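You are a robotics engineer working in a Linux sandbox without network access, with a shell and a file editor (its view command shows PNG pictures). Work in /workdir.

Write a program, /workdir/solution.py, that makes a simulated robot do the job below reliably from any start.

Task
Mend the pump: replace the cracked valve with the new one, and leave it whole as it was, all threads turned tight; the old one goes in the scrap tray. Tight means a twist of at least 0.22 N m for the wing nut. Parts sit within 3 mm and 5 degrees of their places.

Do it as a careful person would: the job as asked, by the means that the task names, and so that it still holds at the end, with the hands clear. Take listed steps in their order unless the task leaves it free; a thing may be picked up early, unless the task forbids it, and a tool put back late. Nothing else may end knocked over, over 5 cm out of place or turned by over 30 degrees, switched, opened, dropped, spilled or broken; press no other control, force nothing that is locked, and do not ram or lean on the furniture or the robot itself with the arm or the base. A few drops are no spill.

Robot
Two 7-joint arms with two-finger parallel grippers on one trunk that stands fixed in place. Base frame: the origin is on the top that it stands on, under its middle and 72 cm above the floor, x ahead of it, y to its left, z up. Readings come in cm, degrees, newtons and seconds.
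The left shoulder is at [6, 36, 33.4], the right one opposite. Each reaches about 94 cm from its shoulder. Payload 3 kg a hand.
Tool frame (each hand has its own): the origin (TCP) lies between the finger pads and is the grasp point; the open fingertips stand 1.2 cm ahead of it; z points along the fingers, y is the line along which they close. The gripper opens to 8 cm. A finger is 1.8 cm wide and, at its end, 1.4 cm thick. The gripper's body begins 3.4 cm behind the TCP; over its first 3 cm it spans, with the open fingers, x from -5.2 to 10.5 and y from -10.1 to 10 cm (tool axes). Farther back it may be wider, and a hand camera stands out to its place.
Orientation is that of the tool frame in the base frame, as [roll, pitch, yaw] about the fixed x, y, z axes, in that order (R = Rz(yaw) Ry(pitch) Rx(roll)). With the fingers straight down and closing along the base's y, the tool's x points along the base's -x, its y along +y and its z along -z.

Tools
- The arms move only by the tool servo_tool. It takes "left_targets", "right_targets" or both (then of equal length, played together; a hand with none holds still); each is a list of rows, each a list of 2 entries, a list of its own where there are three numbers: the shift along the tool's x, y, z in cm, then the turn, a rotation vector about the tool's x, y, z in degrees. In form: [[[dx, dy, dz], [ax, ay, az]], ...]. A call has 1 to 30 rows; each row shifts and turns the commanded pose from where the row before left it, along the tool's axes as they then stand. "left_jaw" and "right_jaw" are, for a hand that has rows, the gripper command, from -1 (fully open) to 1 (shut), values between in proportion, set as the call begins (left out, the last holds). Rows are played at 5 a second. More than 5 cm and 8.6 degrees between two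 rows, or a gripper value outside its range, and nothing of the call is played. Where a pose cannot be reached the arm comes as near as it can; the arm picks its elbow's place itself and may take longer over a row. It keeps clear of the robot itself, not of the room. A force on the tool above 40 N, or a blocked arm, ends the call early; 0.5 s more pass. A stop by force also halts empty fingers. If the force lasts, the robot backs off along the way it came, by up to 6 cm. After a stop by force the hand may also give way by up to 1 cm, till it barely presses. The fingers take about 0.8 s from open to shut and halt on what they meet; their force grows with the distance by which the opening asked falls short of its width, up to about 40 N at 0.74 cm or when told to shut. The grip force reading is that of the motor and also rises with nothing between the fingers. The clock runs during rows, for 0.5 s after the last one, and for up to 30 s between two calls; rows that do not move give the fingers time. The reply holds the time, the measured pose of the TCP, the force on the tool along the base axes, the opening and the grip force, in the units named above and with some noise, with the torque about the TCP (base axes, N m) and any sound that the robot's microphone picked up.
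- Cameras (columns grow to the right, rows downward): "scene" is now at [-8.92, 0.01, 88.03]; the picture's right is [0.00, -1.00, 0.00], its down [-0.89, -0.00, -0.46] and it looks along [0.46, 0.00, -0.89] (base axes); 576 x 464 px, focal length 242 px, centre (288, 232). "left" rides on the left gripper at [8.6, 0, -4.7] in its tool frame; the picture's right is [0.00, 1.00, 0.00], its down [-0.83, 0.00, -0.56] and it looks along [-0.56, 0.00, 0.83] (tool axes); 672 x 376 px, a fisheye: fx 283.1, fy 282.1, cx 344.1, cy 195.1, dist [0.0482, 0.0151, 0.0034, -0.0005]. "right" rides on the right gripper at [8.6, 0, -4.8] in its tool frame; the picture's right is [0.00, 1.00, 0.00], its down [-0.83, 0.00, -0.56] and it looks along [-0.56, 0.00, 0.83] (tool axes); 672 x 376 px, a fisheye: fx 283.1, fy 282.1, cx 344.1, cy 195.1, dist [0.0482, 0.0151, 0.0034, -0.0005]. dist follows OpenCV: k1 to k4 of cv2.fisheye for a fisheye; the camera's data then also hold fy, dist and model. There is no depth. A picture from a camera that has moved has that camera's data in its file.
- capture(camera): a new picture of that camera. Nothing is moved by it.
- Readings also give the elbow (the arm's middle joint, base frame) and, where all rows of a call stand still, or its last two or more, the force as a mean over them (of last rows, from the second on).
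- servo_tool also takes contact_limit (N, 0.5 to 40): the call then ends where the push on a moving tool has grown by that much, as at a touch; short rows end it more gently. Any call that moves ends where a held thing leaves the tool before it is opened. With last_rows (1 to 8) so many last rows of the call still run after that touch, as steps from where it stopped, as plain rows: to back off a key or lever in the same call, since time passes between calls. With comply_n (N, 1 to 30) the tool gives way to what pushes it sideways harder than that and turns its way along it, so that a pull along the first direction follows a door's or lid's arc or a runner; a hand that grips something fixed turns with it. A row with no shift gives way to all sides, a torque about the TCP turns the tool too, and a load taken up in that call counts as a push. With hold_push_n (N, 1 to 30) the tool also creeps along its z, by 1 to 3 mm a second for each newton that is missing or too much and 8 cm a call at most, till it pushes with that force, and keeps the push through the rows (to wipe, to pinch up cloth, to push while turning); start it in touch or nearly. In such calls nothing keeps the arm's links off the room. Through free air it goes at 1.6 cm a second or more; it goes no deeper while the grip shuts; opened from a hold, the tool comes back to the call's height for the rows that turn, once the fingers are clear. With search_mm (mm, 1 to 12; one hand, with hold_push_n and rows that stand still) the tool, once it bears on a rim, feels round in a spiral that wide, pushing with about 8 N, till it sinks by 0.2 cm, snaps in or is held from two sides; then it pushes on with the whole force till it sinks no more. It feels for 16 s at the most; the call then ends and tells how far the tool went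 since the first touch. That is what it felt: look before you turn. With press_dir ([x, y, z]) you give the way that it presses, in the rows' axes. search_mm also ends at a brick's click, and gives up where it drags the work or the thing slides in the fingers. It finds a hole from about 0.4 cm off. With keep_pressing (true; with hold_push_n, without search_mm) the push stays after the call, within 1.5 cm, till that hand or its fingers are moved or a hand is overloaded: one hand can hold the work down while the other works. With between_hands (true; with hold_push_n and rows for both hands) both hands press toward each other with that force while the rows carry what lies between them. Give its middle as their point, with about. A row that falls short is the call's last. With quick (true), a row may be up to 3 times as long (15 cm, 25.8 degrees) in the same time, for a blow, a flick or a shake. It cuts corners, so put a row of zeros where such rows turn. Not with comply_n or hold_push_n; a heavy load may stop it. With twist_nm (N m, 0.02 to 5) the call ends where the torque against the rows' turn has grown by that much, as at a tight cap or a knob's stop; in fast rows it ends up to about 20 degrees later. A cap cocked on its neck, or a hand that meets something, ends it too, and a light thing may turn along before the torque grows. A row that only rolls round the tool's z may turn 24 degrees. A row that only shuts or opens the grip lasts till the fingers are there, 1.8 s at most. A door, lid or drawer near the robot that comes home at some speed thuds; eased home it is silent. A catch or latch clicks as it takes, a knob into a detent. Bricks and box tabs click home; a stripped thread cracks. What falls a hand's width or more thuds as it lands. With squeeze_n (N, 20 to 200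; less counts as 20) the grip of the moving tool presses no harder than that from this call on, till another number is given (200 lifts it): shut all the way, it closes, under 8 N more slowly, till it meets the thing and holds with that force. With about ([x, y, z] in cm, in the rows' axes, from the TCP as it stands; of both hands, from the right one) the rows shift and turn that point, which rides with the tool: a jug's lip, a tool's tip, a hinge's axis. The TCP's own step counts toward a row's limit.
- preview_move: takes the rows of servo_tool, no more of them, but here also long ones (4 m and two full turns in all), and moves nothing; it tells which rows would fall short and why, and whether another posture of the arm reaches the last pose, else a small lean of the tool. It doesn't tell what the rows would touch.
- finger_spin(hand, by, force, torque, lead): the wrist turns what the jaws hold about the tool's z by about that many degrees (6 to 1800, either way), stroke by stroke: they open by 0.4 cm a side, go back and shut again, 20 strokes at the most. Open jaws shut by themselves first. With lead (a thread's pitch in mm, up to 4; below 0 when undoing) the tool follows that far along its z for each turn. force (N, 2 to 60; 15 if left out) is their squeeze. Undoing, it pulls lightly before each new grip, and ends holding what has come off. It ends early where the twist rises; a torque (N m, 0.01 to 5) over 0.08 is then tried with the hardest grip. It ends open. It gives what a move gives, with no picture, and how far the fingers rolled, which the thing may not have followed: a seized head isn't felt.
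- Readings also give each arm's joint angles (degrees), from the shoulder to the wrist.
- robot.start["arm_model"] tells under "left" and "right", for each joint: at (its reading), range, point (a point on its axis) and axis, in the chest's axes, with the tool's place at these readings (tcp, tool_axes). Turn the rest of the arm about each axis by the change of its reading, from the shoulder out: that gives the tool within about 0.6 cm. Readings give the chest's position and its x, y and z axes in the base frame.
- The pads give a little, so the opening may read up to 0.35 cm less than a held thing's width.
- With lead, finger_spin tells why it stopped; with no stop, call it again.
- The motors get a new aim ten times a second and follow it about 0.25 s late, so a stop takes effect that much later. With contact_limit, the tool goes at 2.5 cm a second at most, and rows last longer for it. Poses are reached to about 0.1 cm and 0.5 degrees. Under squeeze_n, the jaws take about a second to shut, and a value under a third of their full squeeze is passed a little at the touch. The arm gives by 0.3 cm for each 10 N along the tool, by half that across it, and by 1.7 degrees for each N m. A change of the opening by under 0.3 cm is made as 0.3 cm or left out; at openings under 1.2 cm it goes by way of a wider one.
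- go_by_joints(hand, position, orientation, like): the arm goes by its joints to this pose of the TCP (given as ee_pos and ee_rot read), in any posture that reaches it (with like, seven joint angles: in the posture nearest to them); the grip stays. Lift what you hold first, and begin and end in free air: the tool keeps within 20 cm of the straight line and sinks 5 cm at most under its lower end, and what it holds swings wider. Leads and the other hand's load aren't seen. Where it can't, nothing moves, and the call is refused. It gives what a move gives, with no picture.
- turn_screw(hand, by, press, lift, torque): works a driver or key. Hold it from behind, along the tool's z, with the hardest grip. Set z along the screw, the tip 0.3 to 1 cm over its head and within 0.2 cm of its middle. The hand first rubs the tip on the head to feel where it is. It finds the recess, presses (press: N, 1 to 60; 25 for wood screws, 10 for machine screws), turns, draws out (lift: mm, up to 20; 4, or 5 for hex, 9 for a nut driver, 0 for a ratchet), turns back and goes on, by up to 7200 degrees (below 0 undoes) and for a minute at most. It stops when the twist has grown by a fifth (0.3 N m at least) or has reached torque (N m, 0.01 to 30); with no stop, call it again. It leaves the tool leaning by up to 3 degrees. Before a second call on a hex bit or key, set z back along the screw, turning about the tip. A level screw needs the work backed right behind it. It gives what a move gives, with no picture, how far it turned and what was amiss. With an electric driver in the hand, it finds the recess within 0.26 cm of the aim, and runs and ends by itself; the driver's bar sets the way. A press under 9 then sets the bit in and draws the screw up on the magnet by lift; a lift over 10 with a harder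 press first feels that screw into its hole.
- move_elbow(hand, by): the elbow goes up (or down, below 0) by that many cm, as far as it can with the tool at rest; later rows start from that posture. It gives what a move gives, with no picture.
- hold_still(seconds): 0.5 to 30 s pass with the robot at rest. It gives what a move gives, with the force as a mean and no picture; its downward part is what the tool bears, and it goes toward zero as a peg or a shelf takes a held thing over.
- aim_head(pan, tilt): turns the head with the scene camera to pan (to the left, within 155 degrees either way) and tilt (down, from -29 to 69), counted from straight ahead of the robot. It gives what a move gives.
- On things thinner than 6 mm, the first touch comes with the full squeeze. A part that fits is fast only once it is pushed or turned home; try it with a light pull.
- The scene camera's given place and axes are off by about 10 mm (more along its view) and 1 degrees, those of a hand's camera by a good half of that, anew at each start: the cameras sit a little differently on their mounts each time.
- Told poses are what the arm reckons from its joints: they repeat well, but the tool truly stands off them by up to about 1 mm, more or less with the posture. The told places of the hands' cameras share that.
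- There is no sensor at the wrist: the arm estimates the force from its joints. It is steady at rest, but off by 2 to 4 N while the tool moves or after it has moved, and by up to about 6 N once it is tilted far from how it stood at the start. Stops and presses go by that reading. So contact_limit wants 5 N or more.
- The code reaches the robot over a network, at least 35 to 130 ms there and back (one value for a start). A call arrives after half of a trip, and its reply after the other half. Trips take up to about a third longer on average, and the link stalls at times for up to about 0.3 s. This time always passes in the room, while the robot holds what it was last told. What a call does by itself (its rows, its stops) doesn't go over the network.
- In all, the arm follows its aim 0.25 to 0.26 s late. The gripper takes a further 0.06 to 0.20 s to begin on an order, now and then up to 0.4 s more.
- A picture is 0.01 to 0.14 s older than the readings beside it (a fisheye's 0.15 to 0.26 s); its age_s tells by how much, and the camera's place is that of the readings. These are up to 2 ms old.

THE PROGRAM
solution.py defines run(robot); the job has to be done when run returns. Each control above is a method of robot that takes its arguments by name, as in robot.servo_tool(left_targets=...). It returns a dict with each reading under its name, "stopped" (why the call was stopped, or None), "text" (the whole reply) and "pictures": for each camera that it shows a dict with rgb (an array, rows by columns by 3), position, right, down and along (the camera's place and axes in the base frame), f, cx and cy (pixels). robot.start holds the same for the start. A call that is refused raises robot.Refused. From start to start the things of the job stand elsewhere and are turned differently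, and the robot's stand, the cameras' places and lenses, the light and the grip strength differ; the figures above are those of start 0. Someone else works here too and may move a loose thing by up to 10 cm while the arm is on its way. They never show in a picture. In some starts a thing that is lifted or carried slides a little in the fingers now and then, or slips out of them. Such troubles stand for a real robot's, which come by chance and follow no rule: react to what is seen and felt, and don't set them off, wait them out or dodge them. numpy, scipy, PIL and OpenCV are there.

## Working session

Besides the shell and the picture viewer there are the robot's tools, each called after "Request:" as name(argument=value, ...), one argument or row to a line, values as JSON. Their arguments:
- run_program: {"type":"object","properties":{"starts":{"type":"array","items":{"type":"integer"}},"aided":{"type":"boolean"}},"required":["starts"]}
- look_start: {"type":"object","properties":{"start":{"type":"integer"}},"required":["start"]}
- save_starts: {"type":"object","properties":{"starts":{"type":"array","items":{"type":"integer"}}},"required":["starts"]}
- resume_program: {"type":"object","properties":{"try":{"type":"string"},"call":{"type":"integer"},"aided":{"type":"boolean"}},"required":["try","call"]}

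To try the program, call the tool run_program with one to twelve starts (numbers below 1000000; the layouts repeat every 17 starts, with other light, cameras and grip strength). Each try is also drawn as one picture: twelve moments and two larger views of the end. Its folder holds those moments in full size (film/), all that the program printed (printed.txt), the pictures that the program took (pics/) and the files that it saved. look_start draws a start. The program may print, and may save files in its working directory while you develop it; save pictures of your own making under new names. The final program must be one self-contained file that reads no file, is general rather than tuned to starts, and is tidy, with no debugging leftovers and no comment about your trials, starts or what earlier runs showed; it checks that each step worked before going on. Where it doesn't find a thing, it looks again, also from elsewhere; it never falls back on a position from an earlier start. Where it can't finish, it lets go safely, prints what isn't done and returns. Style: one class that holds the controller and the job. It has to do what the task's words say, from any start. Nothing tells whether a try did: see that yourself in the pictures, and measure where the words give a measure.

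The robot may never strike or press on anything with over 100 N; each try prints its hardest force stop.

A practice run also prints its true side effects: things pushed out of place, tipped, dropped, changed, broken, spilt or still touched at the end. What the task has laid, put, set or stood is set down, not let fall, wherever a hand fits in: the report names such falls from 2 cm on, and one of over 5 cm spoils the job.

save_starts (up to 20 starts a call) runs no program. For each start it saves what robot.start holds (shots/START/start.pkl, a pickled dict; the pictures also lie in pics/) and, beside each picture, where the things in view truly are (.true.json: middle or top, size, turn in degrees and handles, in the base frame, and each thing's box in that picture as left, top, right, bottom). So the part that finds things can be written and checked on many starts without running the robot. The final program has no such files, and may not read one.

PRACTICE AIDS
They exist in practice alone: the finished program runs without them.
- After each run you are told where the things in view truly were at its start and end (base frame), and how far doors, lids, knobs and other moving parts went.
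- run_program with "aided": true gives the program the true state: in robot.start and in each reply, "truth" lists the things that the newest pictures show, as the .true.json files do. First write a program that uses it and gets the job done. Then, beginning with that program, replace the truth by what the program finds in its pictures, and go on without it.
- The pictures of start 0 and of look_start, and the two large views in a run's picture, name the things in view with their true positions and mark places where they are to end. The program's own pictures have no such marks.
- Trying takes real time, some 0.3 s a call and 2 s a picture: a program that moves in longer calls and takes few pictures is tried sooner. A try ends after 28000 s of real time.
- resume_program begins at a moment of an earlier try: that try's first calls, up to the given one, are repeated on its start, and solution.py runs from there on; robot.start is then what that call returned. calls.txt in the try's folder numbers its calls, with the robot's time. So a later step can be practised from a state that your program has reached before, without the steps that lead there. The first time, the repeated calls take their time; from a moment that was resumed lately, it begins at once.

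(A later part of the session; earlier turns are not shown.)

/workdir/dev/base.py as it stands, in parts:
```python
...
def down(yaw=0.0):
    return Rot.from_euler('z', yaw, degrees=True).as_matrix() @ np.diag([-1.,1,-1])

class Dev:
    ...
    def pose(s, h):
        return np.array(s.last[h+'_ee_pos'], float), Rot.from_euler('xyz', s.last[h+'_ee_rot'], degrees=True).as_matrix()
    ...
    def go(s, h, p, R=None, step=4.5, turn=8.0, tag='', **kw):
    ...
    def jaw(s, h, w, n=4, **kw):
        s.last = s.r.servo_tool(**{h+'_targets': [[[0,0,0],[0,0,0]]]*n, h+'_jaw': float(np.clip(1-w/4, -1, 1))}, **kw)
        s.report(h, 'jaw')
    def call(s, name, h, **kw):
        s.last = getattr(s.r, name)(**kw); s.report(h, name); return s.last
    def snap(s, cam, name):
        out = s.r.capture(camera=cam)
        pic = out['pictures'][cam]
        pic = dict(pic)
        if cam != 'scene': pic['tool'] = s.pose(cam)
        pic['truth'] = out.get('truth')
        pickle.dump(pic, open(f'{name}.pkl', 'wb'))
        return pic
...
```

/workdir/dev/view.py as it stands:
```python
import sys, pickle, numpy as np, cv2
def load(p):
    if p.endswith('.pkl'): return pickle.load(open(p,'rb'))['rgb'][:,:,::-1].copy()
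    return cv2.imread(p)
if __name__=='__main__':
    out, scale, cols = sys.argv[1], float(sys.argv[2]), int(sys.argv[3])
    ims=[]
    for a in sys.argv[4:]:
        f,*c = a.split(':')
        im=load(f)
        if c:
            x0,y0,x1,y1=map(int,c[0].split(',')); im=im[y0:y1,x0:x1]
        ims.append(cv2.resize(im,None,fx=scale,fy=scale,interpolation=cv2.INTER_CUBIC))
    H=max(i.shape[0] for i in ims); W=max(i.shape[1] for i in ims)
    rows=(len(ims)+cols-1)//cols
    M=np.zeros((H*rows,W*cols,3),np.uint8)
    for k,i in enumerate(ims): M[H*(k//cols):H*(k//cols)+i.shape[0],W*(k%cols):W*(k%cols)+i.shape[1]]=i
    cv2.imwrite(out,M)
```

```bash
cd /workdir; grep -v "TEXT: \[\"right joints" runs/007_start0/printed.txt | grep -v "16.4, 20.1" | sed 's/q \[.*\] stopped//' | cut -c1-175 | awk 'NR<16 || /\*/ || /stopped/'
```

```text
 right t 49.0 pos [17.02, 3.55, 24.1] rot [179.8, -0.1, -89.7] F [-1.4, -1.5, 0.4] T [0.03, -0.08, 0.2] w 7.98 gf 0.1  None pics []
jaw right t 50.9 pos [17.02, 3.54, 24.09] rot [179.8, -0.1, -89.7] F [-1.4, -1.4, 0.5] T [0.03, -0.07, 0.19] w 3.04 gf 0.0  None pics []
--0 right t 51.9 pos [16.98, 3.67, 20.46] rot [179.8, 0.3, -90.2] F [-1.6, -2.4, 1.4] T [0.36, -0.16, 0.02] w 3.04 gf 0.0  None pics []
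jaw right t 54.0 pos [16.99, 3.66, 20.47] rot [179.8, 0.3, -90.2] F [1.9, -2.2, 0.8] T [0.33, -0.11, 0.01] w 1.52 gf 25.9  None pics []
servo_tool right t 56.2 pos [16.99, 3.54, 20.53] rot [180.0, -0.1, 90.0] F [-0.2, -3.7, 1.4] T [-0.12, -0.03, 0.22] w 1.6 gf 29.0  None pics []
servo_tool right t 57.3 pos [16.99, 3.64, 20.5] rot [180.0, -0.1, 90.0] F [-1.0, 0.3, 0.5] T [0.0, -0.09, 0.15] w 3.0 gf 0.1  None pics []
servo_tool right t 59.7 pos [16.99, 3.58, 23.51] rot [-179.8, 0.0, -90.5] F [-1.6, 0.2, 0.1] T [-0.03, -0.11, 0.1] w 3.0 gf 0.1  None pics []
       * wing nut [17.0, 3.6, 20.1] [3.8, 1.6, 2.4] 58.0 0 [18.9, 21.3] {}
--1 right t 60.8 pos [16.96, 3.65, 20.59] rot [179.7, 0.1, -90.0] F [-3.1, -0.6, 2.3] T [0.04, -0.32, 0.14] w 3.0 gf 0.0  None pics []
jaw right t 62.2 pos [17.0, 3.65, 20.6] rot [179.8, 0.1, -89.9] F [0.4, -0.6, 2.0] T [0.07, -0.38, 0.11] w 1.6 gf 27.1  None pics []
servo_tool right t 64.5 pos [16.98, 3.56, 20.67] rot [-179.8, -0.2, 90.5] F [-1.9, -4.2, 2.5] T [-0.02, -0.14, 0.11] w 1.6 gf 27.0  None pics []
servo_tool right t 65.6 pos [17.01, 3.66, 20.66] rot [-179.9, -0.2, 90.1] F [-1.8, -2.0, 1.4] T [0.19, -0.04, 0.11] w 3.0 gf 0.1  None pics []
servo_tool right t 68.0 pos [16.93, 3.63, 23.61] rot [-180.0, 0.2, -90.2] F [-2.7, -1.1, 1.0] T [0.1, -0.18, 0.13] w 3.0 gf 0.0  None pics []
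       * wing nut [17.0, 3.6, 20.2] [3.8, 1.6, 2.4] -122.0 0 [19.0, 21.4] {}
--2 right t 69.2 pos [16.97, 3.57, 20.69] rot [-180.0, 0.1, -89.6] F [-2.6, -1.6, 1.1] T [0.21, -0.28, 0.22] w 3.0 gf 0.1  None pics []
       * wing nut [17.0, 3.6, 20.3] [3.8, 1.6, 2.4] 59.0 0 [19.1, 21.5] {}
       * wing nut [17.0, 3.6, 20.3] [3.8, 1.6, 2.4] -120.0 0 [19.1, 21.5] {}
       * wing nut [17.0, 3.6, 20.4] [3.8, 1.6, 2.4] 58.0 0 [19.2, 21.6] {}
       * wing nut [17.0, 3.6, 20.5] [3.8, 1.6, 2.4] -122.0 0 [19.3, 21.7] {}
       * wing nut [17.0, 3.6, 20.5] [3.8, 1.6, 2.4] 58.0 0 [19.3, 21.7] {}
       * wing nut [17.0, 3.6, 20.6] [3.8, 1.6, 2.4] -122.0 0 [19.4, 21.8] {}
       * wing nut [17.0, 3.6, 20.6] [3.8, 1.6, 2.4] 58.0 0 [19.4, 21.8] {}
       * wing nut [17.0, 3.6, 20.7] [3.8, 1.6, 2.4] -122.0 0 [19.5, 21.9] {}
       * wing nut [17.0, 3.6, 20.8] [3.8, 1.6, 2.4] 58.0 0 [19.6, 22.0] {}
       * wing nut [17.0, 3.6, 20.8] [3.8, 1.6, 2.4] -122.0 0 [19.6, 22.0] {}
       * wing nut [17.0, 3.6, 20.8] [3.8, 1.6, 2.4] 58.0 0 [19.6, 22.0] {}
       * wing nut [17.0, 3.6, 20.8] [3.8, 1.6, 2.4] -121.0 0 [19.6, 22.0] {}
       * wing nut [17.0, 3.6, 20.8] [3.8, 1.6, 2.4] 59.0 0 [19.6, 22.0] {}
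       * wing nut [17.0, 3.6, 20.8] [3.8, 1.6, 2.4] -120.0 0 [19.6, 22.0] {}
       * wing nut [17.0, 3.6, 20.8] [3.8, 1.6, 2.4] 59.0 0 [19.6, 22.0] {}
       * wing nut [17.0, 3.6, 20.8] [3.8, 1.6, 2.4] -121.0 0 [19.6, 22.0] {}
       * wing nut [17.0, 3.6, 20.8] [3.8, 1.6, 2.4] 59.0 0 [19.6, 22.0] {}
       * wing nut [17.0, 3.6, 20.8] [3.8, 1.6, 2.4] -121.0 0 [19.6, 22.0] {}
       * wing nut [17.0, 3.6, 20.8] [3.8, 1.6, 2.4] 58.0 0 [19.6, 22.0] {}
       * wing nut [17.0, 3.6, 20.8] [3.8, 1.6, 2.4] -122.0 0 [19.6, 22.0] {}
jaw right t 237.4 pos [17.02, 3.68, 21.96] rot [179.8, 0.1, -89.3] F [-0.7, -1.6, 1.4] T [0.3, -0.09, 0.06] w 0.35 gf 31.5  stopped in row 1 (right hand): the held thing left 
       * wing nut [17.0, 3.6, 20.8] [3.8, 1.6, 2.4] 92.0 0 [19.6, 22.0] {}
       * wing nut [17.0, 3.6, 20.8] [3.8, 1.6, 2.4] -90.0 0 [19.6, 22.0] {}
       * wing nut [17.0, 3.6, 20.8] [3.8, 1.6, 2.4] 90.0 0 [19.6, 22.0] {}
       * wing nut [17.0, 3.6, 20.8] [3.8, 1.6, 2.4] -90.0 0 [19.6, 22.0] {}
```

```bash
cd /workdir; ls -l --time-style=full-iso runs/007_start0/ runs/006_start0 runs/005_start0 runs/004_start0 | awk '{print $7,$9}' | cut -c1-8,19-
```

```text
 
 
00:00:00 calls.txt
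06:23:17 film
00:00:00 film.png
06:21:10 p0.pkl
06:21:21 p1.pkl
06:21:30 p2_26.pkl
06:21:39 p2_28.pkl
06:21:49 p2_31.pkl
06:22:00 p2_34.pkl
06:22:10 p2_37.pkl
06:22:19 p2_40.pkl
06:22:37 p3.pkl
06:22:45 p4.pkl
06:22:51 p5.pkl
06:23:00 p6.pkl
06:23:04 p7.pkl
06:23:08 p8.pkl
06:23:08 pics
06:23:08 printed.txt
06:20:47 solution.py
 
 
 
00:00:00 calls.txt
06:25:40 film
00:00:00 film.png
06:25:08 h-45.pkl
06:25:13 h-90.pkl
06:24:39 h0.pkl
06:24:54 h135.pkl
06:24:57 h180.pkl
06:24:44 h45.pkl
06:24:48 h90.pkl
06:25:26 hfront.pkl
06:25:30 hfront2.pkl
06:25:08 hl-45.pkl
06:25:13 hl-90.pkl
06:24:39 hl0.pkl
06:24:54 hl135.pkl
06:24:57 hl180.pkl
06:24:44 hl45.pkl
06:24:48 hl90.pkl
06:25:26 hlfront.pkl
06:25:30 hlfront2.pkl
06:25:30 pics
06:25:28 printed.txt
06:24:19 solution.py
 
 
 
00:00:00 calls.txt
06:34:30 film
00:00:00 film.png
06:28:37 n0.pkl
06:28:42 n1.pkl
06:28:56 n2.pkl
06:32:50 n3.pkl
06:34:00 n4.pkl
06:34:00 pics
06:34:00 printed.txt
06:26:30 solution.py
 
 
 
00:00:00 calls.txt
06:48:06 film
00:00:00 film.png
06:36:23 n1.pkl
06:40:08 n11.pkl
06:40:52 n13.pkl
06:41:35 n15.pkl
06:42:20 n17.pkl
06:43:13 n19.pkl
06:44:30 n21.pkl
06:45:50 n23.pkl
06:47:02 n25.pkl
06:37:17 n3.pkl
06:38:04 n5.pkl
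06:38:46 n7.pkl
06:39:27 n9.pkl
06:47:02 pics
06:47:02 printed.txt
06:35:30 solution.py
```

```bash
cd /workdir; cat > dev/e6.py <<'EOF'
def prev(d, h, wps, tag):
    rows = []; frm = d.pose(h)
    for p, R in wps:
        rv = Rot.from_matrix(frm[1].T @ R).as_rotvec()
        rows.append([(frm[1].T @ (np.array(p)-frm[0])).tolist(), np.degrees(rv).tolist()])
        frm = (np.array(p, float), R)
    t = time.time()
    try:
        o = d.r.preview_move(**{h+'_targets': rows})
        print('PREV', tag, round(time.time()-t, 2), {k: v for k, v in o.items() if k not in ('pictures', 'truth')})
    except d.r.Refused as e:
        print('PREV refused', tag, e)
def run(robot):
    d = Dev(robot)
    T = {t['name']: t for t in robot.start['truth']}
    P = np.array(T['pump plunger']['centre']); P[2] = 0
    V = np.array(T['new valve']['centre']); S = np.array(T['scrap']['top'])
    d.call('aim_head', 'right', pan=0, tilt=66)
    d.snap('scene', 'scene0')
    d.go('right', P+[14,-8,42], down(40))
    d.snap('right', 'c0')
    d.go('right', P+[4,0,33], down(20))
    d.snap('right', 'c1')
    d.go('right', P+[0,0,31], down(90))
    d.snap('right', 'c2')
    d.go('right', P+[-2,-1,33], down(160))
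    d.snap('right', 'c3')
    d.jaw('right', 0)
    d.go('right', P+[0,-4,30], down(110))
    d.snap('right', 'c4')
    for y in [60, 90, 120, 150, 180, 210]:
        prev(d, 'right', [(P+[0,6.4,30], down(y)), (P+[0,6.4,20.5], down(y))], f'farnut {y}')
    for y in [52, 128]:
        prev(d, 'right', [(P+[0,0,30], down(y)), (P+[0,0,6.5], down(y))], f'seat {y}')
    for y in [90, 135, 180]:
        prev(d, 'right', [([V[0],V[1],30], down(y)), ([V[0],V[1],1.6], down(y))], f'valve {y}')
        prev(d, 'right', [([S[0],S[1],30], down(y)), ([S[0],S[1],2.0], down(y))], f'tray {y}')
    for y in [0, 90, -90]:
        prev(d, 'left', [([S[0],S[1],30], down(y)), ([S[0],S[1],2.0], down(y))], f'left tray {y}')
    prev(d, 'left', [(P+[0,0,35], down(-90)), (P+[0,0,25], down(-90))], 'left plunger')
EOF
cat dev/base.py dev/e6.py > solution.py
```

```text
(no output)
```

Request:
run_program(
  starts=[12,14,4,1],
  aided=true,
)

```text
start 12: the program ran to its end; ended at 10 s after 31 calls; force stops 0; side effects: none; picture: runs/008_start12/film.png
truly, at the start (base frame, cm): new valve middle [30.5, 11.8, 1.1], turned 18.0 degrees; pump barrel middle [13.9, 20.0, 12.6], turned -90.0 degrees; pump plunger middle [17.0, 20.0, 17.9], turned -90.0 degrees; wing nut middle [17.0, 26.4, 20.1], turned -90.0 degrees; wing nut middle [17.0, 13.6, 20.1], turned -90.0 degrees; scrap top [9.0, -16.0, 0.4], turned 0.0 degrees; leaflet middle [42.8, 40.4, 13.3], turned -76.0 degrees
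truly, at the end (base frame, cm): new valve middle [30.5, 11.8, 1.1], turned 18.0 degrees; pump barrel middle [13.9, 20.0, 12.6], turned -90.0 degrees; pump plunger middle [17.0, 20.0, 17.9], turned -90.0 degrees; wing nut middle [17.0, 26.4, 20.1], turned -90.0 degrees; wing nut middle [17.0, 13.6, 20.1], turned -90.0 degrees; scrap top [9.0, -16.0, 0.4], turned 0.0 degrees; leaflet middle [42.8, 40.4, 13.3], turned -76.0 degrees
would fall short: row 1, 2 (row 1: the arm would meet the other arm; short by 38.0 cm and 159.0 degrees; no clear posture reaches the last pose from here; it does with the tool turned by [-11.0, -11.0, 0.0] degrees about the base axes)', 'right hand would fall short': 'row 1, 2 (row 1: the arm would meet the other arm; short by 38.0 cm and 159.0 degrees; no clear posture reaches the last pose from here; it does with the tool turned by [-11.0, -11.0, 0.0] degrees about the base axes)'}
PREV left tray 0 1.02 {'stopped': None, 'text': 'left hand would fall short: row 1, 2 (row 1: the arm would meet the other arm; short by 48.5 cm and 0.0 degrees; no clear posture reaches the last pose from here; it does with the tool turned by [-15.0, 0.0, 0.0] degrees about the base axes)', 'left hand would fall short': 'row 1, 2 (row 1: the arm would meet the other arm; short by 48.5 cm and 0.0 degrees; no clear posture reaches the last pose from here; it does with the tool turned by [-15.0, 0.0, 0.0] degrees about the base axes)'}
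PREV left tray 90 0.87 {'stopped': None, 'text': 'left hand would fall short: row 1, 2 (row 1: the arm would meet the other arm; short by 47.1 cm and 55.0 degrees; no clear posture reaches the last pose from here; it does with the tool turned by [-15.0, 0.0, 0.0] degrees about the base axes)', 'left hand would fall short': 'row 1, 2 (row 1: the arm would meet the other arm; short by 47.1 cm and 55.0 degrees; no clear posture reaches the last pose from here; it does with the tool turned by [-15.0, 0.0, 0.0] degrees about the base axes)'}
PREV left tray -90 1.11 {'stopped': None, 'text': 'left hand would fall short: row 1, 2 (row 1: the arm would meet the other arm; short by 53.2 cm and 61.0 degrees; no clear posture reaches the last pose from here; it does with the tool turned by [15.0, 0.0, 0.0] degrees about the base axes)', 'left hand would fall short': 'row 1, 2 (row 1: the arm would meet the other arm; short by 53.2 cm and 61.0 degrees; no clear posture reaches the last pose from here; it does with the tool turned by [15.0, 0.0, 0.0] degrees about the base axes)'}
PREV left plunger 0.58 {'stopped': None, 'text': 'left hand would fall short: row 1, 2 (row 1: the arm would meet the other arm; short by 10.6 cm and 23.0 degrees; no clear posture reaches the last pose from here)', 'left hand would fall short': 'row 1, 2 (row 1: the arm would meet the other arm; short by 10.6 cm and 23.0 degrees; no clear posture reaches the last pose from here)'}

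start 14: the program ran to its end; ended at 13 s after 31 calls; force stops 0; side effects: none; picture: runs/008_start14/film.png
truly, at the start (base frame, cm): new valve middle [0.3, 22.4, 1.1], turned -159.0 degrees; pump barrel middle [8.9, 15.0, 12.6], turned -90.0 degrees; pump plunger middle [12.0, 15.0, 17.9], turned -90.0 degrees; wing nut middle [12.0, 21.4, 20.1], turned -90.0 degrees; wing nut middle [12.0, 8.6, 20.1], turned -90.0 degrees; scrap top [17.1, -4.4, 0.4], turned -5.0 degrees; leaflet middle [33.8, 37.0, 13.3], turned -74.0 degrees
truly, at the end (base frame, cm): new valve middle [0.3, 22.4, 1.1], turned -159.0 degrees; pump barrel middle [8.9, 15.0, 12.6], turned -90.0 degrees; pump plunger middle [12.0, 15.0, 17.9], turned -90.0 degrees; wing nut middle [12.0, 21.4, 20.1], turned -90.0 degrees; wing nut middle [12.0, 8.6, 20.1], turned -90.0 degrees; scrap top [17.1, -4.4, 0.4], turned -5.0 degrees; scrap tray middle [17.1, -4.4, 1.1], turned -5.0 degrees; leaflet middle [33.8, 37.0, 13.3], turned -74.0 degrees
': ''}
PREV valve 180 0.73 {'stopped': None, 'text': 'right hand would fall short: row 1, 2 (row 1: the arm would meet the other arm; short by 9.1 cm and 39.0 degrees; no clear posture reaches the last pose from here)', 'right hand would fall short': 'row 1, 2 (row 1: the arm would meet the other arm; short by 9.1 cm and 39.0 degrees; no clear posture reaches the last pose from here)'}
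PREV tray 180 0.26 {'stopped': None, 'text': 'every row is in reach', 'every row is in reach': ''}
PREV left tray 0 0.86 {'stopped': None, 'text': 'left hand would fall short: row 1, 2 (row 1: the arm would meet the other arm; short by 23.9 cm and 0.0 degrees; no clear posture reaches the last pose from here; it does with the tool turned by [-21.0, 21.0, 0.0] degrees about the base axes)', 'left hand would fall short': 'row 1, 2 (row 1: the arm would meet the other arm; short by 23.9 cm and 0.0 degrees; no clear posture reaches the last pose from here; it does with the tool turned by [-21.0, 21.0, 0.0] degrees about the base axes)'}
PREV left tray 90 0.8 {'stopped': None, 'text': 'left hand would fall short: row 1, 2 (row 1: the arm would meet the other arm; short by 22.8 cm and 41.0 degrees; no clear posture reaches the last pose from here; it does with the tool turned by [0.0, -15.0, 0.0] degrees about the base axes)', 'left hand would fall short': 'row 1, 2 (row 1: the arm would meet the other arm; short by 22.8 cm and 41.0 degrees; no clear posture reaches the last pose from here; it does with the tool turned by [0.0, -15.0, 0.0] degrees about the base axes)'}
PREV left tray -90 0.81 {'stopped': None, 'text': 'left hand would fall short: row 1, 2 (row 1: the arm would meet the other arm; short by 23.8 cm and 43.0 degrees; no clear posture reaches the last pose from here; it does with the tool turned by [-11.0, 11.0, 0.0] degrees about the base axes)', 'left hand would fall short': 'row 1, 2 (row 1: the arm would meet the other arm; short by 23.8 cm and 43.0 degrees; no clear posture reaches the last pose from here; it does with the tool turned by [-11.0, 11.0, 0.0] degrees about the base axes)'}
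PREV left plunger 0.6 {'stopped': None, 'text': 'left hand would fall short: row 1, 2 (row 1: the arm would meet the other arm; short by 6.2 cm and 16.0 degrees; no clear posture reaches the last pose from here)', 'left hand would fall short': 'row 1, 2 (row 1: the arm would meet the other arm; short by 6.2 cm and 16.0 degrees; no clear posture reaches the last pose from here)'}

start 4: the program ran to its end; ended at 17 s after 31 calls; force stops 0; side effects: none; picture: runs/008_start4/film.png
truly, at the start (base frame, cm): new valve middle [21.8, -8.5, 1.1], turned -160.0 degrees; pump barrel middle [8.9, 5.0, 12.6], turned -90.0 degrees; pump plunger middle [12.0, 5.0, 17.9], turned -90.0 degrees; wing nut middle [12.0, 11.4, 20.1], turned -90.0 degrees; wing nut middle [12.0, -1.4, 20.1], turned -90.0 degrees; scrap top [20.4, -24.4, 0.4], turned -115.0 degrees; leaflet middle [36.3, 35.5, 13.3], turned -78.0 degrees
truly, at the end (base frame, cm): new valve middle [21.8, -8.5, 1.1], turned -160.0 degrees; pump barrel middle [8.9, 5.0, 12.6], turned -90.0 degrees; pump plunger middle [12.0, 5.0, 17.9], turned -90.0 degrees; wing nut middle [12.0, 11.4, 20.1], turned -90.0 degrees; wing nut middle [12.0, -1.4, 20.1], turned -90.0 degrees; scrap top [20.4, -24.4, 0.4], turned -115.0 degrees; leaflet middle [36.3, 35.5, 13.3], turned -78.0 degrees; scrap tray middle [20.4, -24.4, 1.1], turned -115.0 degrees
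180 0.26 {'stopped': None, 'text': 'every row is in reach', 'every row is in reach': ''}
PREV tray 180 0.55 {'stopped': None, 'text': 'right hand would fall short: row 2 (row 2: joint 2, 4 at its end (1 is at the shoulder); short by 26.9 cm and 0.0 degrees; another posture of the arm reaches the last pose)', 'right hand would fall short': 'row 2 (row 2: joint 2, 4 at its end (1 is at the shoulder); short by 26.9 cm and 0.0 degrees; another posture of the arm reaches the last pose)'}
PREV left tray 0 0.67 {'stopped': None, 'text': 'left hand would fall short: row 1, 2 (row 1: the arm would meet the other arm; short by 13.4 cm and 0.0 degrees; no clear posture reaches the last pose from here; it does with the tool turned by [-21.0, 21.0, 0.0] degrees about the base axes)', 'left hand would fall short': 'row 1, 2 (row 1: the arm would meet the other arm; short by 13.4 cm and 0.0 degrees; no clear posture reaches the last pose from here; it does with the tool turned by [-21.0, 21.0, 0.0] degrees about the base axes)'}
PREV left tray 90 0.77 {'stopped': None, 'text': 'left hand would fall short: row 1, 2 (row 1: the arm would meet the other arm; short by 24.2 cm and 40.0 degrees; no clear posture reaches the last pose from here)', 'left hand would fall short': 'row 1, 2 (row 1: the arm would meet the other arm; short by 24.2 cm and 40.0 degrees; no clear posture reaches the last pose from here)'}
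PREV left tray -90 0.68 {'stopped': None, 'text': 'left hand would fall short: row 1, 2 (row 1: the arm would meet the other arm; short by 13.5 cm and 22.0 degrees; no clear posture reaches the last pose from here; it does with the tool turned by [0.0, 30.0, 0.0] degrees about the base axes)', 'left hand would fall short': 'row 1, 2 (row 1: the arm would meet the other arm; short by 13.5 cm and 22.0 degrees; no clear posture reaches the last pose from here; it does with the tool turned by [0.0, 30.0, 0.0] degrees about the base axes)'}
PREV left plunger 0.67 {'stopped': None, 'text': 'left hand would fall short: row 1, 2 (row 1: the arm would meet the other arm; short by 12.8 cm and 28.0 degrees; no clear posture reaches the last pose from here; it does with the tool turned by [0.0, -30.0, 0.0] degrees about the base axes)', 'left hand would fall short': 'row 1, 2 (row 1: the arm would meet the other arm; short by 12.8 cm and 28.0 degrees; no clear posture reaches the last pose from here; it does with the tool turned by [0.0, -30.0, 0.0] degrees about the base axes)'}

start 1: the program ran to its end; ended at 12 s after 31 calls; force stops 0; side effects: none; picture: runs/008_start1/film.png
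truly, at the start (base frame, cm): new valve middle [17.4, -2.5, 1.1], turned 149.0 degrees; pump barrel middle [8.9, 15.0, 12.6], turned -90.0 degrees; pump plunger middle [12.0, 15.0, 17.9], turned -90.0 degrees; wing nut middle [12.0, 21.4, 20.1], turned -90.0 degrees; wing nut middle [12.0, 8.6, 20.1], turned -90.0 degrees; scrap top [4.0, -21.0, 0.4], turned 0.0 degrees; leaflet middle [35.8, 34.5, 13.3], turned -77.0 degrees
truly, at the end (base frame, cm): new valve middle [17.4, -2.5, 1.1], turned 149.0 degrees; pump barrel middle [8.9, 15.0, 12.6], turned -90.0 degrees; pump plunger middle [12.0, 15.0, 17.9], turned -90.0 degrees; wing nut middle [12.0, 21.4, 20.1], turned -90.0 degrees; wing nut middle [12.0, 8.6, 20.1], turned -90.0 degrees; scrap top [4.0, -21.0, 0.4], turned 0.0 degrees; leaflet middle [35.8, 34.5, 13.3], turned -77.0 degrees
ool turned by [-30.0, 0.0, 0.0] degrees about the base axes)", 'right hand would fall short': "row 1, 2 (row 1: the arm would meet the robot's body; short by 3.0 cm and 9.0 degrees; no clear posture reaches the last pose from here; it does with the tool turned by [-30.0, 0.0, 0.0] degrees about the base axes)"}
PREV valve 180 0.31 {'stopped': None, 'text': 'every row is in reach', 'every row is in reach': ''}
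PREV tray 180 1.04 {'stopped': None, 'text': "right hand would fall short: row 1, 2 (row 1: the arm would meet the robot's body; short by 4.0 cm and 16.0 degrees; no clear posture reaches the last pose from here)", 'right hand would fall short': "row 1, 2 (row 1: the arm would meet the robot's body; short by 4.0 cm and 16.0 degrees; no clear posture reaches the last pose from here)"}
PREV left tray 0 1.19 {'stopped': None, 'text': 'left hand would fall short: row 1, 2 (row 1: the arm would meet the other arm; short by 43.0 cm and 0.0 degrees; no clear posture reaches the last pose from here)', 'left hand would fall short': 'row 1, 2 (row 1: the arm would meet the other arm; short by 43.0 cm and 0.0 degrees; no clear posture reaches the last pose from here)'}
PREV left tray 90 0.92 {'stopped': None, 'text': 'left hand would fall short: row 1, 2 (row 1: the arm would meet the other arm; short by 45.4 cm and 51.0 degrees; no clear posture reaches the last pose from here)', 'left hand would fall short': 'row 1, 2 (row 1: the arm would meet the other arm; short by 45.4 cm and 51.0 degrees; no clear posture reaches the last pose from here)'}
PREV left tray -90 1.17 {'stopped': None, 'text': 'left hand would fall short: row 1, 2 (row 1: the arm would meet the other arm; short by 42.9 cm and 47.0 degrees; no clear posture reaches the last pose from here; it does with the tool turned by [-11.0, -11.0, 0.0] degrees about the base axes)', 'left hand would fall short': 'row 1, 2 (row 1: the arm would meet the other arm; short by 42.9 cm and 47.0 degrees; no clear posture reaches the last pose from here; it does with the tool turned by [-11.0, -11.0, 0.0] degrees about the base axes)'}
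PREV left plunger 0.66 {'stopped': None, 'text': 'left hand would fall short: row 1, 2 (row 1: the arm would meet the other arm; short by 11.5 cm and 21.0 degrees; no clear posture reaches the last pose from here)', 'left hand would fall short': 'row 1, 2 (row 1: the arm would meet the other arm; short by 11.5 cm and 21.0 degrees; no clear posture reaches the last pose from here)'}
```

```bash
cd /workdir; ls -l --time-style=full-iso runs/*/{scene0,c4}.pkl runs/0{08,09,10,11}*/printed.txt | awk '{print $7,$9}'
```

```text
06:51:33.820742996 runs/008_start1/c4.pkl
06:51:47.596238303 runs/008_start1/printed.txt
06:50:58.188741694 runs/008_start1/scene0.pkl
06:51:31.593190457 runs/008_start12/c4.pkl
06:51:48.408795215 runs/008_start12/printed.txt
06:50:57.664741675 runs/008_start12/scene0.pkl
06:51:36.738623441 runs/008_start14/c4.pkl
06:51:47.096767643 runs/008_start14/printed.txt
06:50:58.477891361 runs/008_start14/scene0.pkl
06:51:43.834692768 runs/008_start4/c4.pkl
06:51:50.814030202 runs/008_start4/printed.txt
06:50:58.029991298 runs/008_start4/scene0.pklls: cannot access 'runs/009*/printed.txt': No such file or directory
ls: cannot access 'runs/010*/printed.txt': No such file or directory
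ls: cannot access 'runs/011*/printed.txt': No such file or directory
```

```bash
cd /workdir; for s in 12 14 4 1; do echo == $s; grep -E "^ right|TEXT.*reach" runs/008_start$s/printed.txt | sed 's/F \[.*gf [0-9.]* //' | cut -c1-220; grep PREV runs/008_start$s/printed.txt | grep -v "PREV left"| sed "s/{'stopped': None, 'text': //; s/, 'right hand would.*//; s/, 'every row is in reach': ''}//; s/right hand would fall short: //; s/the arm would meet/meets/; s/no clear posture reaches the last pose from here/NONE/; s/about the base axes//" | cut -c1-200; done
```

```text
== 12
 right t 3.0 pos [30.91, 12.04, 42.01] rot [180.0, -0.1, -139.8] q [50.5, -3.9, 11.7, 110.0, 0.9, 73.9, 21.7] stopped None pics []
 right t 4.4 pos [21.1, 20.03, 33.01] rot [179.9, 0.3, -160.4] q [56.7, 5.8, 18.9, 111.9, -2.3, 62.3, 56.9] stopped None pics []
 right t 5.2 pos [21.12, 20.01, 33.0] rot [179.8, 0.2, -159.8] q [56.6, 5.8, 18.9, 112.0, -2.2, 62.2, 56.2] stopped None pics []
     TEXT: ['right hand out of reach, approached as far as the arm can: row 1 (row 1: the arm would meet the other arm; short by 0.5 cm and 7.0 degrees)', "right joints allow a turn about the tool's z of: [20.0, 0.0]"]
 right t 6.0 pos [21.12, 20.01, 33.01] rot [179.8, 0.2, -159.8] q [56.6, 5.8, 18.9, 112.0, -2.2, 62.2, 56.2] stopped None pics []
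     TEXT: ['right hand out of reach, approached as far as the arm can: row 1 (row 1: the arm would meet the other arm; short by 0.3 cm and 8.0 degrees)', "right joints allow a turn about the tool's z of: [20.0, 0.0]"]
 right t 8.9 pos [21.12, 20.01, 33.0] rot [179.8, 0.2, -159.8] q [56.6, 5.8, 18.9, 112.0, -2.2, 62.2, 56.2] stopped None pics []
     TEXT: ['right hand out of reach, approached as far as the arm can: row 1 (row 1: the arm would meet the other arm; short by 0.5 cm and 7.0 degrees)', "right joints allow a turn about the tool's z of: [20.0, 0.0]"]
PREV farnut 60 0.44 'row 1, 2 (row 1: meets the other arm; short by 8.2 cm and 40.0 degrees; NONE)'
PREV farnut 90 0.75 'row 1, 2 (row 1: meets the other arm; short by 8.2 cm and 70.0 degrees; NONE; it does with the tool turned by [30.0, 0.0, 0.0] degrees )'
PREV farnut 120 0.81 'row 1, 2 (row 1: meets the other arm; short by 8.1 cm and 99.0 degrees; NONE; it does with the tool turned by [8.0, 29.0, 0.0] degrees )'
PREV farnut 150 1.05 'row 1, 2 (row 1: meets the other arm; short by 8.2 cm and 130.0 degrees; NONE; it does with the tool turned by [-8.0, 29.0, 0.0] degrees )'
PREV farnut 180 1.48 'row 1, 2 (row 1: meets the other arm; short by 8.2 cm and 159.0 degrees; NONE; it does with the tool turned by [-21.0, 21.0, 0.0] degrees )'
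PREV farnut 210 1.07 'row 1, 2 (row 1: meets the other arm; short by 7.2 cm and 151.0 degrees; NONE; it does with the tool turned by [-15.0, 26.0, 0.0] degrees )'
PREV seat 52 0.46 'row 1, 2 (row 1: meets the other arm; short by 5.1 cm and 32.0 degrees; NONE; it does with the tool turned by [9.0, 12.0, 0.0] degrees )'
PREV seat 128 1.08 'row 1, 2 (row 1: meets the other arm; short by 5.1 cm and 108.0 degrees; another posture of the arm reaches the last pose)'
PREV valve 90 0.22 'every row is in reach'
PREV tray 90 0.66 'row 1, 2 (row 1: meets the other arm; short by 38.0 cm and 70.0 degrees; NONE; it does with the tool turned by [-11.0, -11.0, 0.0] degrees )'
PREV valve 135 1.05 'row 1, 2 (row 1: meets the other arm; short by 12.7 cm and 114.0 degrees; another posture of the arm reaches the last pose)'
PREV tray 135 0.96 'row 1, 2 (row 1: meets the other arm; short by 38.0 cm and 115.0 degrees; another posture of the arm reaches the last pose)'
PREV valve 180 1.68 'row 1, 2 (row 1: meets the other arm; short by 12.8 cm and 159.0 degrees; another posture of the arm reaches the last pose)'
PREV tray 180 1.52 'row 1, 2 (row 1: meets the other arm; short by 38.0 cm and 159.0 degrees; NONE; it does with the tool turned by [-11.0, -11.0, 0.0] degrees )'
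== 14
 right t 3.3 pos [25.94, 7.0, 41.98] rot [-179.9, 0.0, -139.9] q [47.6, -16.2, 15.7, 122.5, 4.5, 73.2, 21.3] stopped None pics []
 right t 4.9 pos [16.02, 15.03, 33.02] rot [-179.8, 0.0, -160.2] q [50.3, -4.9, 28.0, 123.9, 2.5, 60.7, 57.1] stopped None pics []
 right t 6.0 pos [15.42, 15.01, 32.75] rot [179.7, 0.2, -148.5] q [51.0, -5.3, 27.9, 124.9, 3.0, 59.5, 45.8] stopped None pics []
     TEXT: ['right hand out of reach, approached as far as the arm can: row 2 (row 2: the arm would meet the other arm; short by 0.2 cm and 4.0 degrees)', "right joints allow a turn about the tool's z of: [70.0, -250.0]"
 right t 6.9 pos [15.42, 15.01, 32.76] rot [179.7, 0.2, -148.6] q [51.0, -5.3, 27.9, 124.9, 3.0, 59.6, 45.9] stopped None pics []
     TEXT: ['right hand out of reach, approached as far as the arm can: row 1 (row 1: the arm would meet the other arm; short by 0.3 cm and 8.0 degrees)', "right joints allow a turn about the tool's z of: [70.0, -250.0]"
 right t 11.7 pos [11.99, 11.01, 29.88] rot [179.8, 0.2, -69.6] q [57.7, -11.4, 24.3, 135.5, 6.0, 55.0, -32.3] stopped None pics []
PREV farnut 60 0.68 'row 1, 2 (row 1: meets the other arm; short by 4.1 cm and 20.0 degrees; NONE)'
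PREV farnut 90 0.48 'row 1, 2 (row 1: meets the other arm; short by 3.3 cm and 7.0 degrees; NONE; it does with the tool turned by [11.0, 11.0, 0.0] degrees )'
PREV farnut 120 0.89 'row 1, 2 (row 1: meets the other arm; short by 3.6 cm and 3.0 degrees; NONE; it does with the tool turned by [-7.0, 13.0, 0.0] degrees )'
PREV farnut 150 0.44 'row 1, 2 (row 1: meets the other arm; short by 3.6 cm and 14.0 degrees; NONE; it does with the tool turned by [-4.0, 14.0, 0.0] degrees )'
PREV farnut 180 0.5 'row 1, 2 (row 1: meets the other arm; short by 3.3 cm and 22.0 degrees; NONE; it does with the tool turned by [0.0, 15.0, 0.0] degrees )'
PREV farnut 210 0.64 'row 1, 2 (row 1: meets the other arm; short by 4.2 cm and 40.0 degrees; NONE)'
PREV seat 52 0.64 'row 1, 2 (row 1: meets the other arm; short by 0.6 cm and 9.0 degrees; another posture of the arm reaches the last pose)'
PREV seat 128 0.23 'every row is in reach'
PREV valve 90 0.55 'row 1, 2 (row 1: meets the other arm; short by 9.6 cm and 12.0 degrees; NONE; it does with the tool turned by [21.0, 21.0, 0.0] degrees )'
PREV tray 90 0.25 'every row is in reach'
PREV valve 135 0.65 'row 1, 2 (row 1: meets the other arm; short by 9.8 cm and 14.0 degrees; NONE)'
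PREV tray 135 0.33 'every row is in reach'
PREV valve 180 0.73 'row 1, 2 (row 1: meets the other arm; short by 9.1 cm and 39.0 degrees; NONE)'
PREV tray 180 0.26 'every row is in reach'
== 4
 right t 4.4 pos [26.03, -3.0, 41.98] rot [-180.0, -0.1, -140.3] q [30.7, -34.4, 22.7, 136.0, 12.9, 76.7, 7.0] stopped None pics []
 right t 5.9 pos [15.91, 4.88, 32.94] rot [-179.9, 0.2, -159.7] q [31.2, -29.5, 41.7, 141.2, 21.2, 63.3, 38.9] stopped None pics []
 right t 8.5 pos [12.06, 5.03, 31.05] rot [-180.0, 0.1, -89.7] q [47.4, -25.8, 32.5, 144.4, 15.9, 58.6, -21.5] stopped None pics []
 right t 10.9 pos [9.98, 4.01, 33.09] rot [-179.9, 0.0, -20.4] q [61.9, -27.2, 20.9, 144.7, 10.7, 61.3, -84.2] stopped None pics []
 right t 15.9 pos [11.95, 0.98, 29.99] rot [179.8, -0.1, -69.9] q [52.7, -31.8, 27.2, 151.6, 16.5, 58.6, -42.7] stopped None pics []
PREV farnut 60 0.24 'every row is in reach'
PREV farnut 90 0.21 'every row is in reach'
PREV farnut 120 0.24 'every row is in reach'
PREV farnut 150 0.25 'every row is in reach'
PREV farnut 180 0.22 'every row is in reach'
PREV farnut 210 0.24 'every row is in reach'
PREV seat 52 0.24 'every row is in reach'
PREV seat 128 0.25 'every row is in reach'
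PREV valve 90 0.23 'every row is in reach'
PREV tray 90 0.51 "row 1, 2 (row 1: meets the robot's body; short by 1.0 cm and 1.0 degrees; another posture of the arm reaches the last pose)"
PREV valve 135 0.24 'every row is in reach'
PREV tray 135 0.49 "row 2 (row 2: meets the robot's body; short by 27.7 cm and 0.0 degrees; NONE; it does with the tool turned by [-30.0, 0.0, 0.0] degrees )"
PREV valve 180 0.26 'every row is in reach'
PREV tray 180 0.55 'row 2 (row 2: joint 2, 4 at its end (1 is at the shoulder); short by 26.9 cm and 0.0 degrees; another posture of the arm reaches the last pose)'
== 1
 right t 3.0 pos [26.01, 6.99, 41.94] rot [-179.9, 0.1, -139.8] q [48.2, -16.2, 15.1, 122.6, 4.3, 73.0, 21.3] stopped None pics []
 right t 4.6 pos [16.85, 14.37, 33.84] rot [-179.9, 0.0, -158.3] q [50.7, -6.3, 26.4, 124.2, 3.2, 61.6, 53.8] stopped None pics []
     TEXT: ['right hand out of reach, approached as far as the arm can: row 4 (row 4: the arm would meet the other arm; short by 1.3 cm and 2.0 degrees)', "right joints allow a turn about the tool's z of: [60.0, 0.0]"]
 right t 5.5 pos [16.89, 14.37, 33.87] rot [-179.9, 0.0, -158.3] q [50.7, -6.3, 26.3, 124.1, 3.2, 61.7, 53.7] stopped None pics []
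     TEXT: ['right hand out of reach, approached as far as the arm can: row 1 (row 1: the arm would meet the other arm; short by 0.6 cm and 8.0 degrees)', "right joints allow a turn about the tool's z of: [60.0, 0.0]"]
 right t 6.4 pos [16.89, 14.37, 33.88] rot [-179.9, 0.0, -157.8] q [50.7, -6.3, 26.3, 124.1, 3.2, 61.7, 53.2] stopped None pics []
     TEXT: ['right hand out of reach, approached as far as the arm can: row 1 (row 1: the arm would meet the other arm; short by 0.4 cm and 7.0 degrees)', "right joints allow a turn about the tool's z of: [60.0, 0.0]"]
 right t 9.5 pos [16.89, 14.37, 33.87] rot [-179.9, 0.0, -157.8] q [50.7, -6.3, 26.3, 124.1, 3.2, 61.7, 53.2] stopped None pics []
     TEXT: ['right hand out of reach, approached as far as the arm can: row 1 (row 1: the arm would meet the other arm; short by 0.6 cm and 8.0 degrees)', "right joints allow a turn about the tool's z of: [60.0, 0.0]"]
PREV farnut 60 0.47 'row 1, 2 (row 1: meets the other arm; short by 9.4 cm and 38.0 degrees; NONE; it does with the tool turned by [26.0, -15.0, 0.0] degrees )'
PREV farnut 90 0.58 'row 1, 2 (row 1: meets the other arm; short by 9.4 cm and 67.0 degrees; NONE; it does with the tool turned by [21.0, 21.0, 0.0] degrees )'
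PREV farnut 120 0.78 'row 1, 2 (row 1: meets the other arm; short by 9.4 cm and 98.0 degrees; NONE; it does with the tool turned by [8.0, 29.0, 0.0] degrees )'
PREV farnut 150 0.93 'row 1, 2 (row 1: meets the other arm; short by 9.4 cm and 128.0 degrees; NONE; it does with the tool turned by [-8.0, 29.0, 0.0] degrees )'
PREV farnut 180 1.31 'row 1, 2 (row 1: meets the other arm; short by 9.4 cm and 157.0 degrees; NONE; it does with the tool turned by [0.0, 30.0, 0.0] degrees )'
PREV farnut 210 0.87 'row 1, 2 (row 1: meets the other arm; short by 9.3 cm and 171.0 degrees; NONE)'
PREV seat 52 0.53 'row 1, 2 (row 1: meets the other arm; short by 6.3 cm and 29.0 degrees; another posture of the arm reaches the last pose)'
PREV seat 128 0.96 'row 1, 2 (row 1: meets the other arm; short by 6.3 cm and 106.0 degrees; another posture of the arm reaches the last pose)'
PREV valve 90 0.3 'every row is in reach'
PREV tray 90 0.66 "row 1, 2 (row 1: meets the robot's body; short by 4.0 cm and 7.0 degrees; NONE)"
PREV valve 135 0.3 'every row is in reach'
PREV tray 135 0.79 "row 1, 2 (row 1: meets the robot's body; short by 3.0 cm and 9.0 degrees; NONE; it does with the tool turned by [-30.0, 0.0, 0.0] degrees )"
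PREV valve 180 0.31 'every row is in reach'
PREV tray 180 1.04 "row 1, 2 (row 1: meets the robot's body; short by 4.0 cm and 16.0 degrees; NONE)"
```

```bash
cd /workdir; cat > dev/kin.py <<'EOF'
import numpy as np, cv2, pickle
from scipy.spatial.transform import Rotation as Rot
np.set_printoptions(precision=2, suppress=True, linewidth=200)
DH = [(0,33.4,0),(0,0,-90),(0,31.6,90),(8.25,0,90),(-8.25,38.4,-90),(0,0,90),(8.8,0,90)]
SIGN = np.array([1,1,1,-1,1,-1,1.]); OFF = np.array([0,0,0,0,0,180,45.])
LO = np.array([-164,-99,-164,6,-164,-33,-209.]); HI = np.array([164,99,164,174,164,179,119.])
def frames(hand, q):
    """q (...,7) readings -> (...,9,4,4): link0..7, tool"""
    q = np.radians(np.asarray(q,float)*SIGN+OFF)
    T = np.broadcast_to(np.eye(4), q.shape[:-1]+(4,4)).copy(); T[...,:3,3] = [6,-36,0]
    out=[T]
    for i,(a,d,al) in enumerate(DH):
        c,s=np.cos(q[...,i]),np.sin(q[...,i]); ca,sa=np.cos(np.radians(al)),np.sin(np.radians(al))
        A=np.zeros(q.shape[:-1]+(4,4)); 
        A[...,0,0]=c;A[...,0,1]=-s;A[...,0,3]=a
        A[...,1,0]=s*ca;A[...,1,1]=c*ca;A[...,1,2]=-sa;A[...,1,3]=-d*sa
        A[...,2,0]=s*sa;A[...,2,1]=c*sa;A[...,2,2]=ca;A[...,2,3]=d*ca;A[...,3,3]=1
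        T=T@A; out.append(T)
    A=np.eye(4);A[:3,:3]=Rot.from_euler('z',135,degrees=True).as_matrix();A[2,3]=20.7
    out.append(T@A)
    F=np.stack(out,-3)
    if hand=='left':
        F=np.diag([1,-1,1,1.])@F
    return F
def project(pic, P, pos=None, R=None):
    pos = pic['position'] if pos is None else pos
    R = np.column_stack([pic['right'],pic['down'],pic['along']]) if R is None else R
    c=(np.asarray(P,float)-pos)@R
    if 'dist' not in pic:
        return np.stack([pic['cx']+pic['f']*c[...,0]/c[...,2], pic['cy']+pic['f']*c[...,1]/c[...,2]],-1)
    r=np.hypot(c[...,0],c[...,1])+1e-9; th=np.arctan2(r,c[...,2]); k=pic['dist']; t2=th*th
    d=th*(1+t2*(k[0]+t2*(k[1]+t2*(k[2]+t2*k[3]))))/r
    return np.stack([pic['cx']+pic['f']*c[...,0]*d, pic['cy']+pic['fy']*c[...,1]*d],-1)
def ray(pic, uv):
    uv=np.asarray(uv,float)
    x=(uv[...,0]-pic['cx'])/pic['f']; y=(uv[...,1]-pic['cy'])/pic.get('fy',pic['f'])
    if 'dist' in pic:
        r=np.hypot(x,y)+1e-12; th=r.copy(); k=pic['dist']
        for _ in range(12):
            t2=th*th; th=r/(1+t2*(k[0]+t2*(k[1]+t2*(k[2]+t2*k[3]))))
        c=np.stack([x/r*np.sin(th),y/r*np.sin(th),np.cos(th)],-1)
    else:
        c=np.stack([x,y,np.ones_like(x)],-1); c/=np.linalg.norm(c,axis=-1,keepdims=True)
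    return c@np.array([pic['right'],pic['down'],pic['along']])
def tri(*obs):
    A=np.zeros((3,3));b=np.zeros(3)
    for pic,uv in obs:
        d=ray(pic,uv);M=np.eye(3)-np.outer(d,d);A+=M;b+=M@pic['position']
    X=np.linalg.solve(A,b)
    return X,[np.round(project(p,X)-uv,1) for p,uv in obs]
def L(p): return pickle.load(open(p,'rb'))
EOF
cat > dev/t1.py <<'EOF'
from kin import *
for s in (0,1,5,12):
    d=L(f'../shots/{s}/start.pkl')
    for h in ('left','right'):
        F=frames(h,d['arm_model'][h]['at'])
        print(h,F[8,:3,3]-d[h+'_ee_pos'], F[8,:3,0],F[8,:3,1], F[4,:3,3]-d[h+'_elbow'])
# mast
t1,t2,t3=[L(f'../runs/003_start0/top{i}.pkl') for i in (1,2,3)]
def a(x,y,c,r): return np.array([(x-874*c)/1.3,(y-489*r)/1.3])
print('bracket front corner -y', tri((t1,a(1456,22,1,0)),(t2,a(596,688,0,1)),(t3,a(1585,842,1,1))))
print('bracket front corner +y', tri((t1,a(1452,88,1,0)),(t2,a(588,762,0,1)),(t3,a(1556,930,1,1))))
EOF
cd dev; python3 t1.py; cd ..; python3 dev/view.py pics/v2.png 1.3 2 runs/008_start4/c{0,1,2,3}.pkl runs/008_start14/{c4,scene0}.pkl
```

```text
left [-0.   -0.    0.02] [-1. -0.  0.] [ 0. -1.  0.] [0.01 0.05 0.  ]
right [-0.01 -0.   -0.02] [-1. -0.  0.] [-0.  1. -0.] [-0.01  0.05 -0.  ]
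left [ 0.02 -0.   -0.  ] [-1. -0.  0.] [ 0. -1.  0.] [-0.   -0.02 -0.01]
right [ 0.02 -0.02 -0.02] [-1.  0. -0.] [0. 1. 0.] [ 0.04 -0.02 -0.04]
left [-0.01  0.02 -0.01] [-1. -0.  0.] [ 0. -1.  0.] [-0.01  0.01  0.  ]
right [-0.03  0.01 -0.01] [-1. -0. -0.] [-0.  1.  0.] [ 0.02  0.03 -0.05]
left [-0.02  0.01 -0.02] [-1.  0. -0.] [-0. -1. -0.] [ 0.05 -0.01  0.  ]
right [-0.01  0.01 -0.01] [-1.  0. -0.] [ 0.  1. -0.] [ 0.04 -0.   -0.06]
bracket front corner -y (array([ 6.97, -2.69, 10.05]), [array([ 0.7, -1.2]), array([1.7, 0.5]), array([-4.5,  0.5])])
bracket front corner +y (array([ 6.93,  2.17, 11.38]), [array([ 3.6, -1.5]), array([ 2. , -1.3]), array([-9.7,  2.8])])
```

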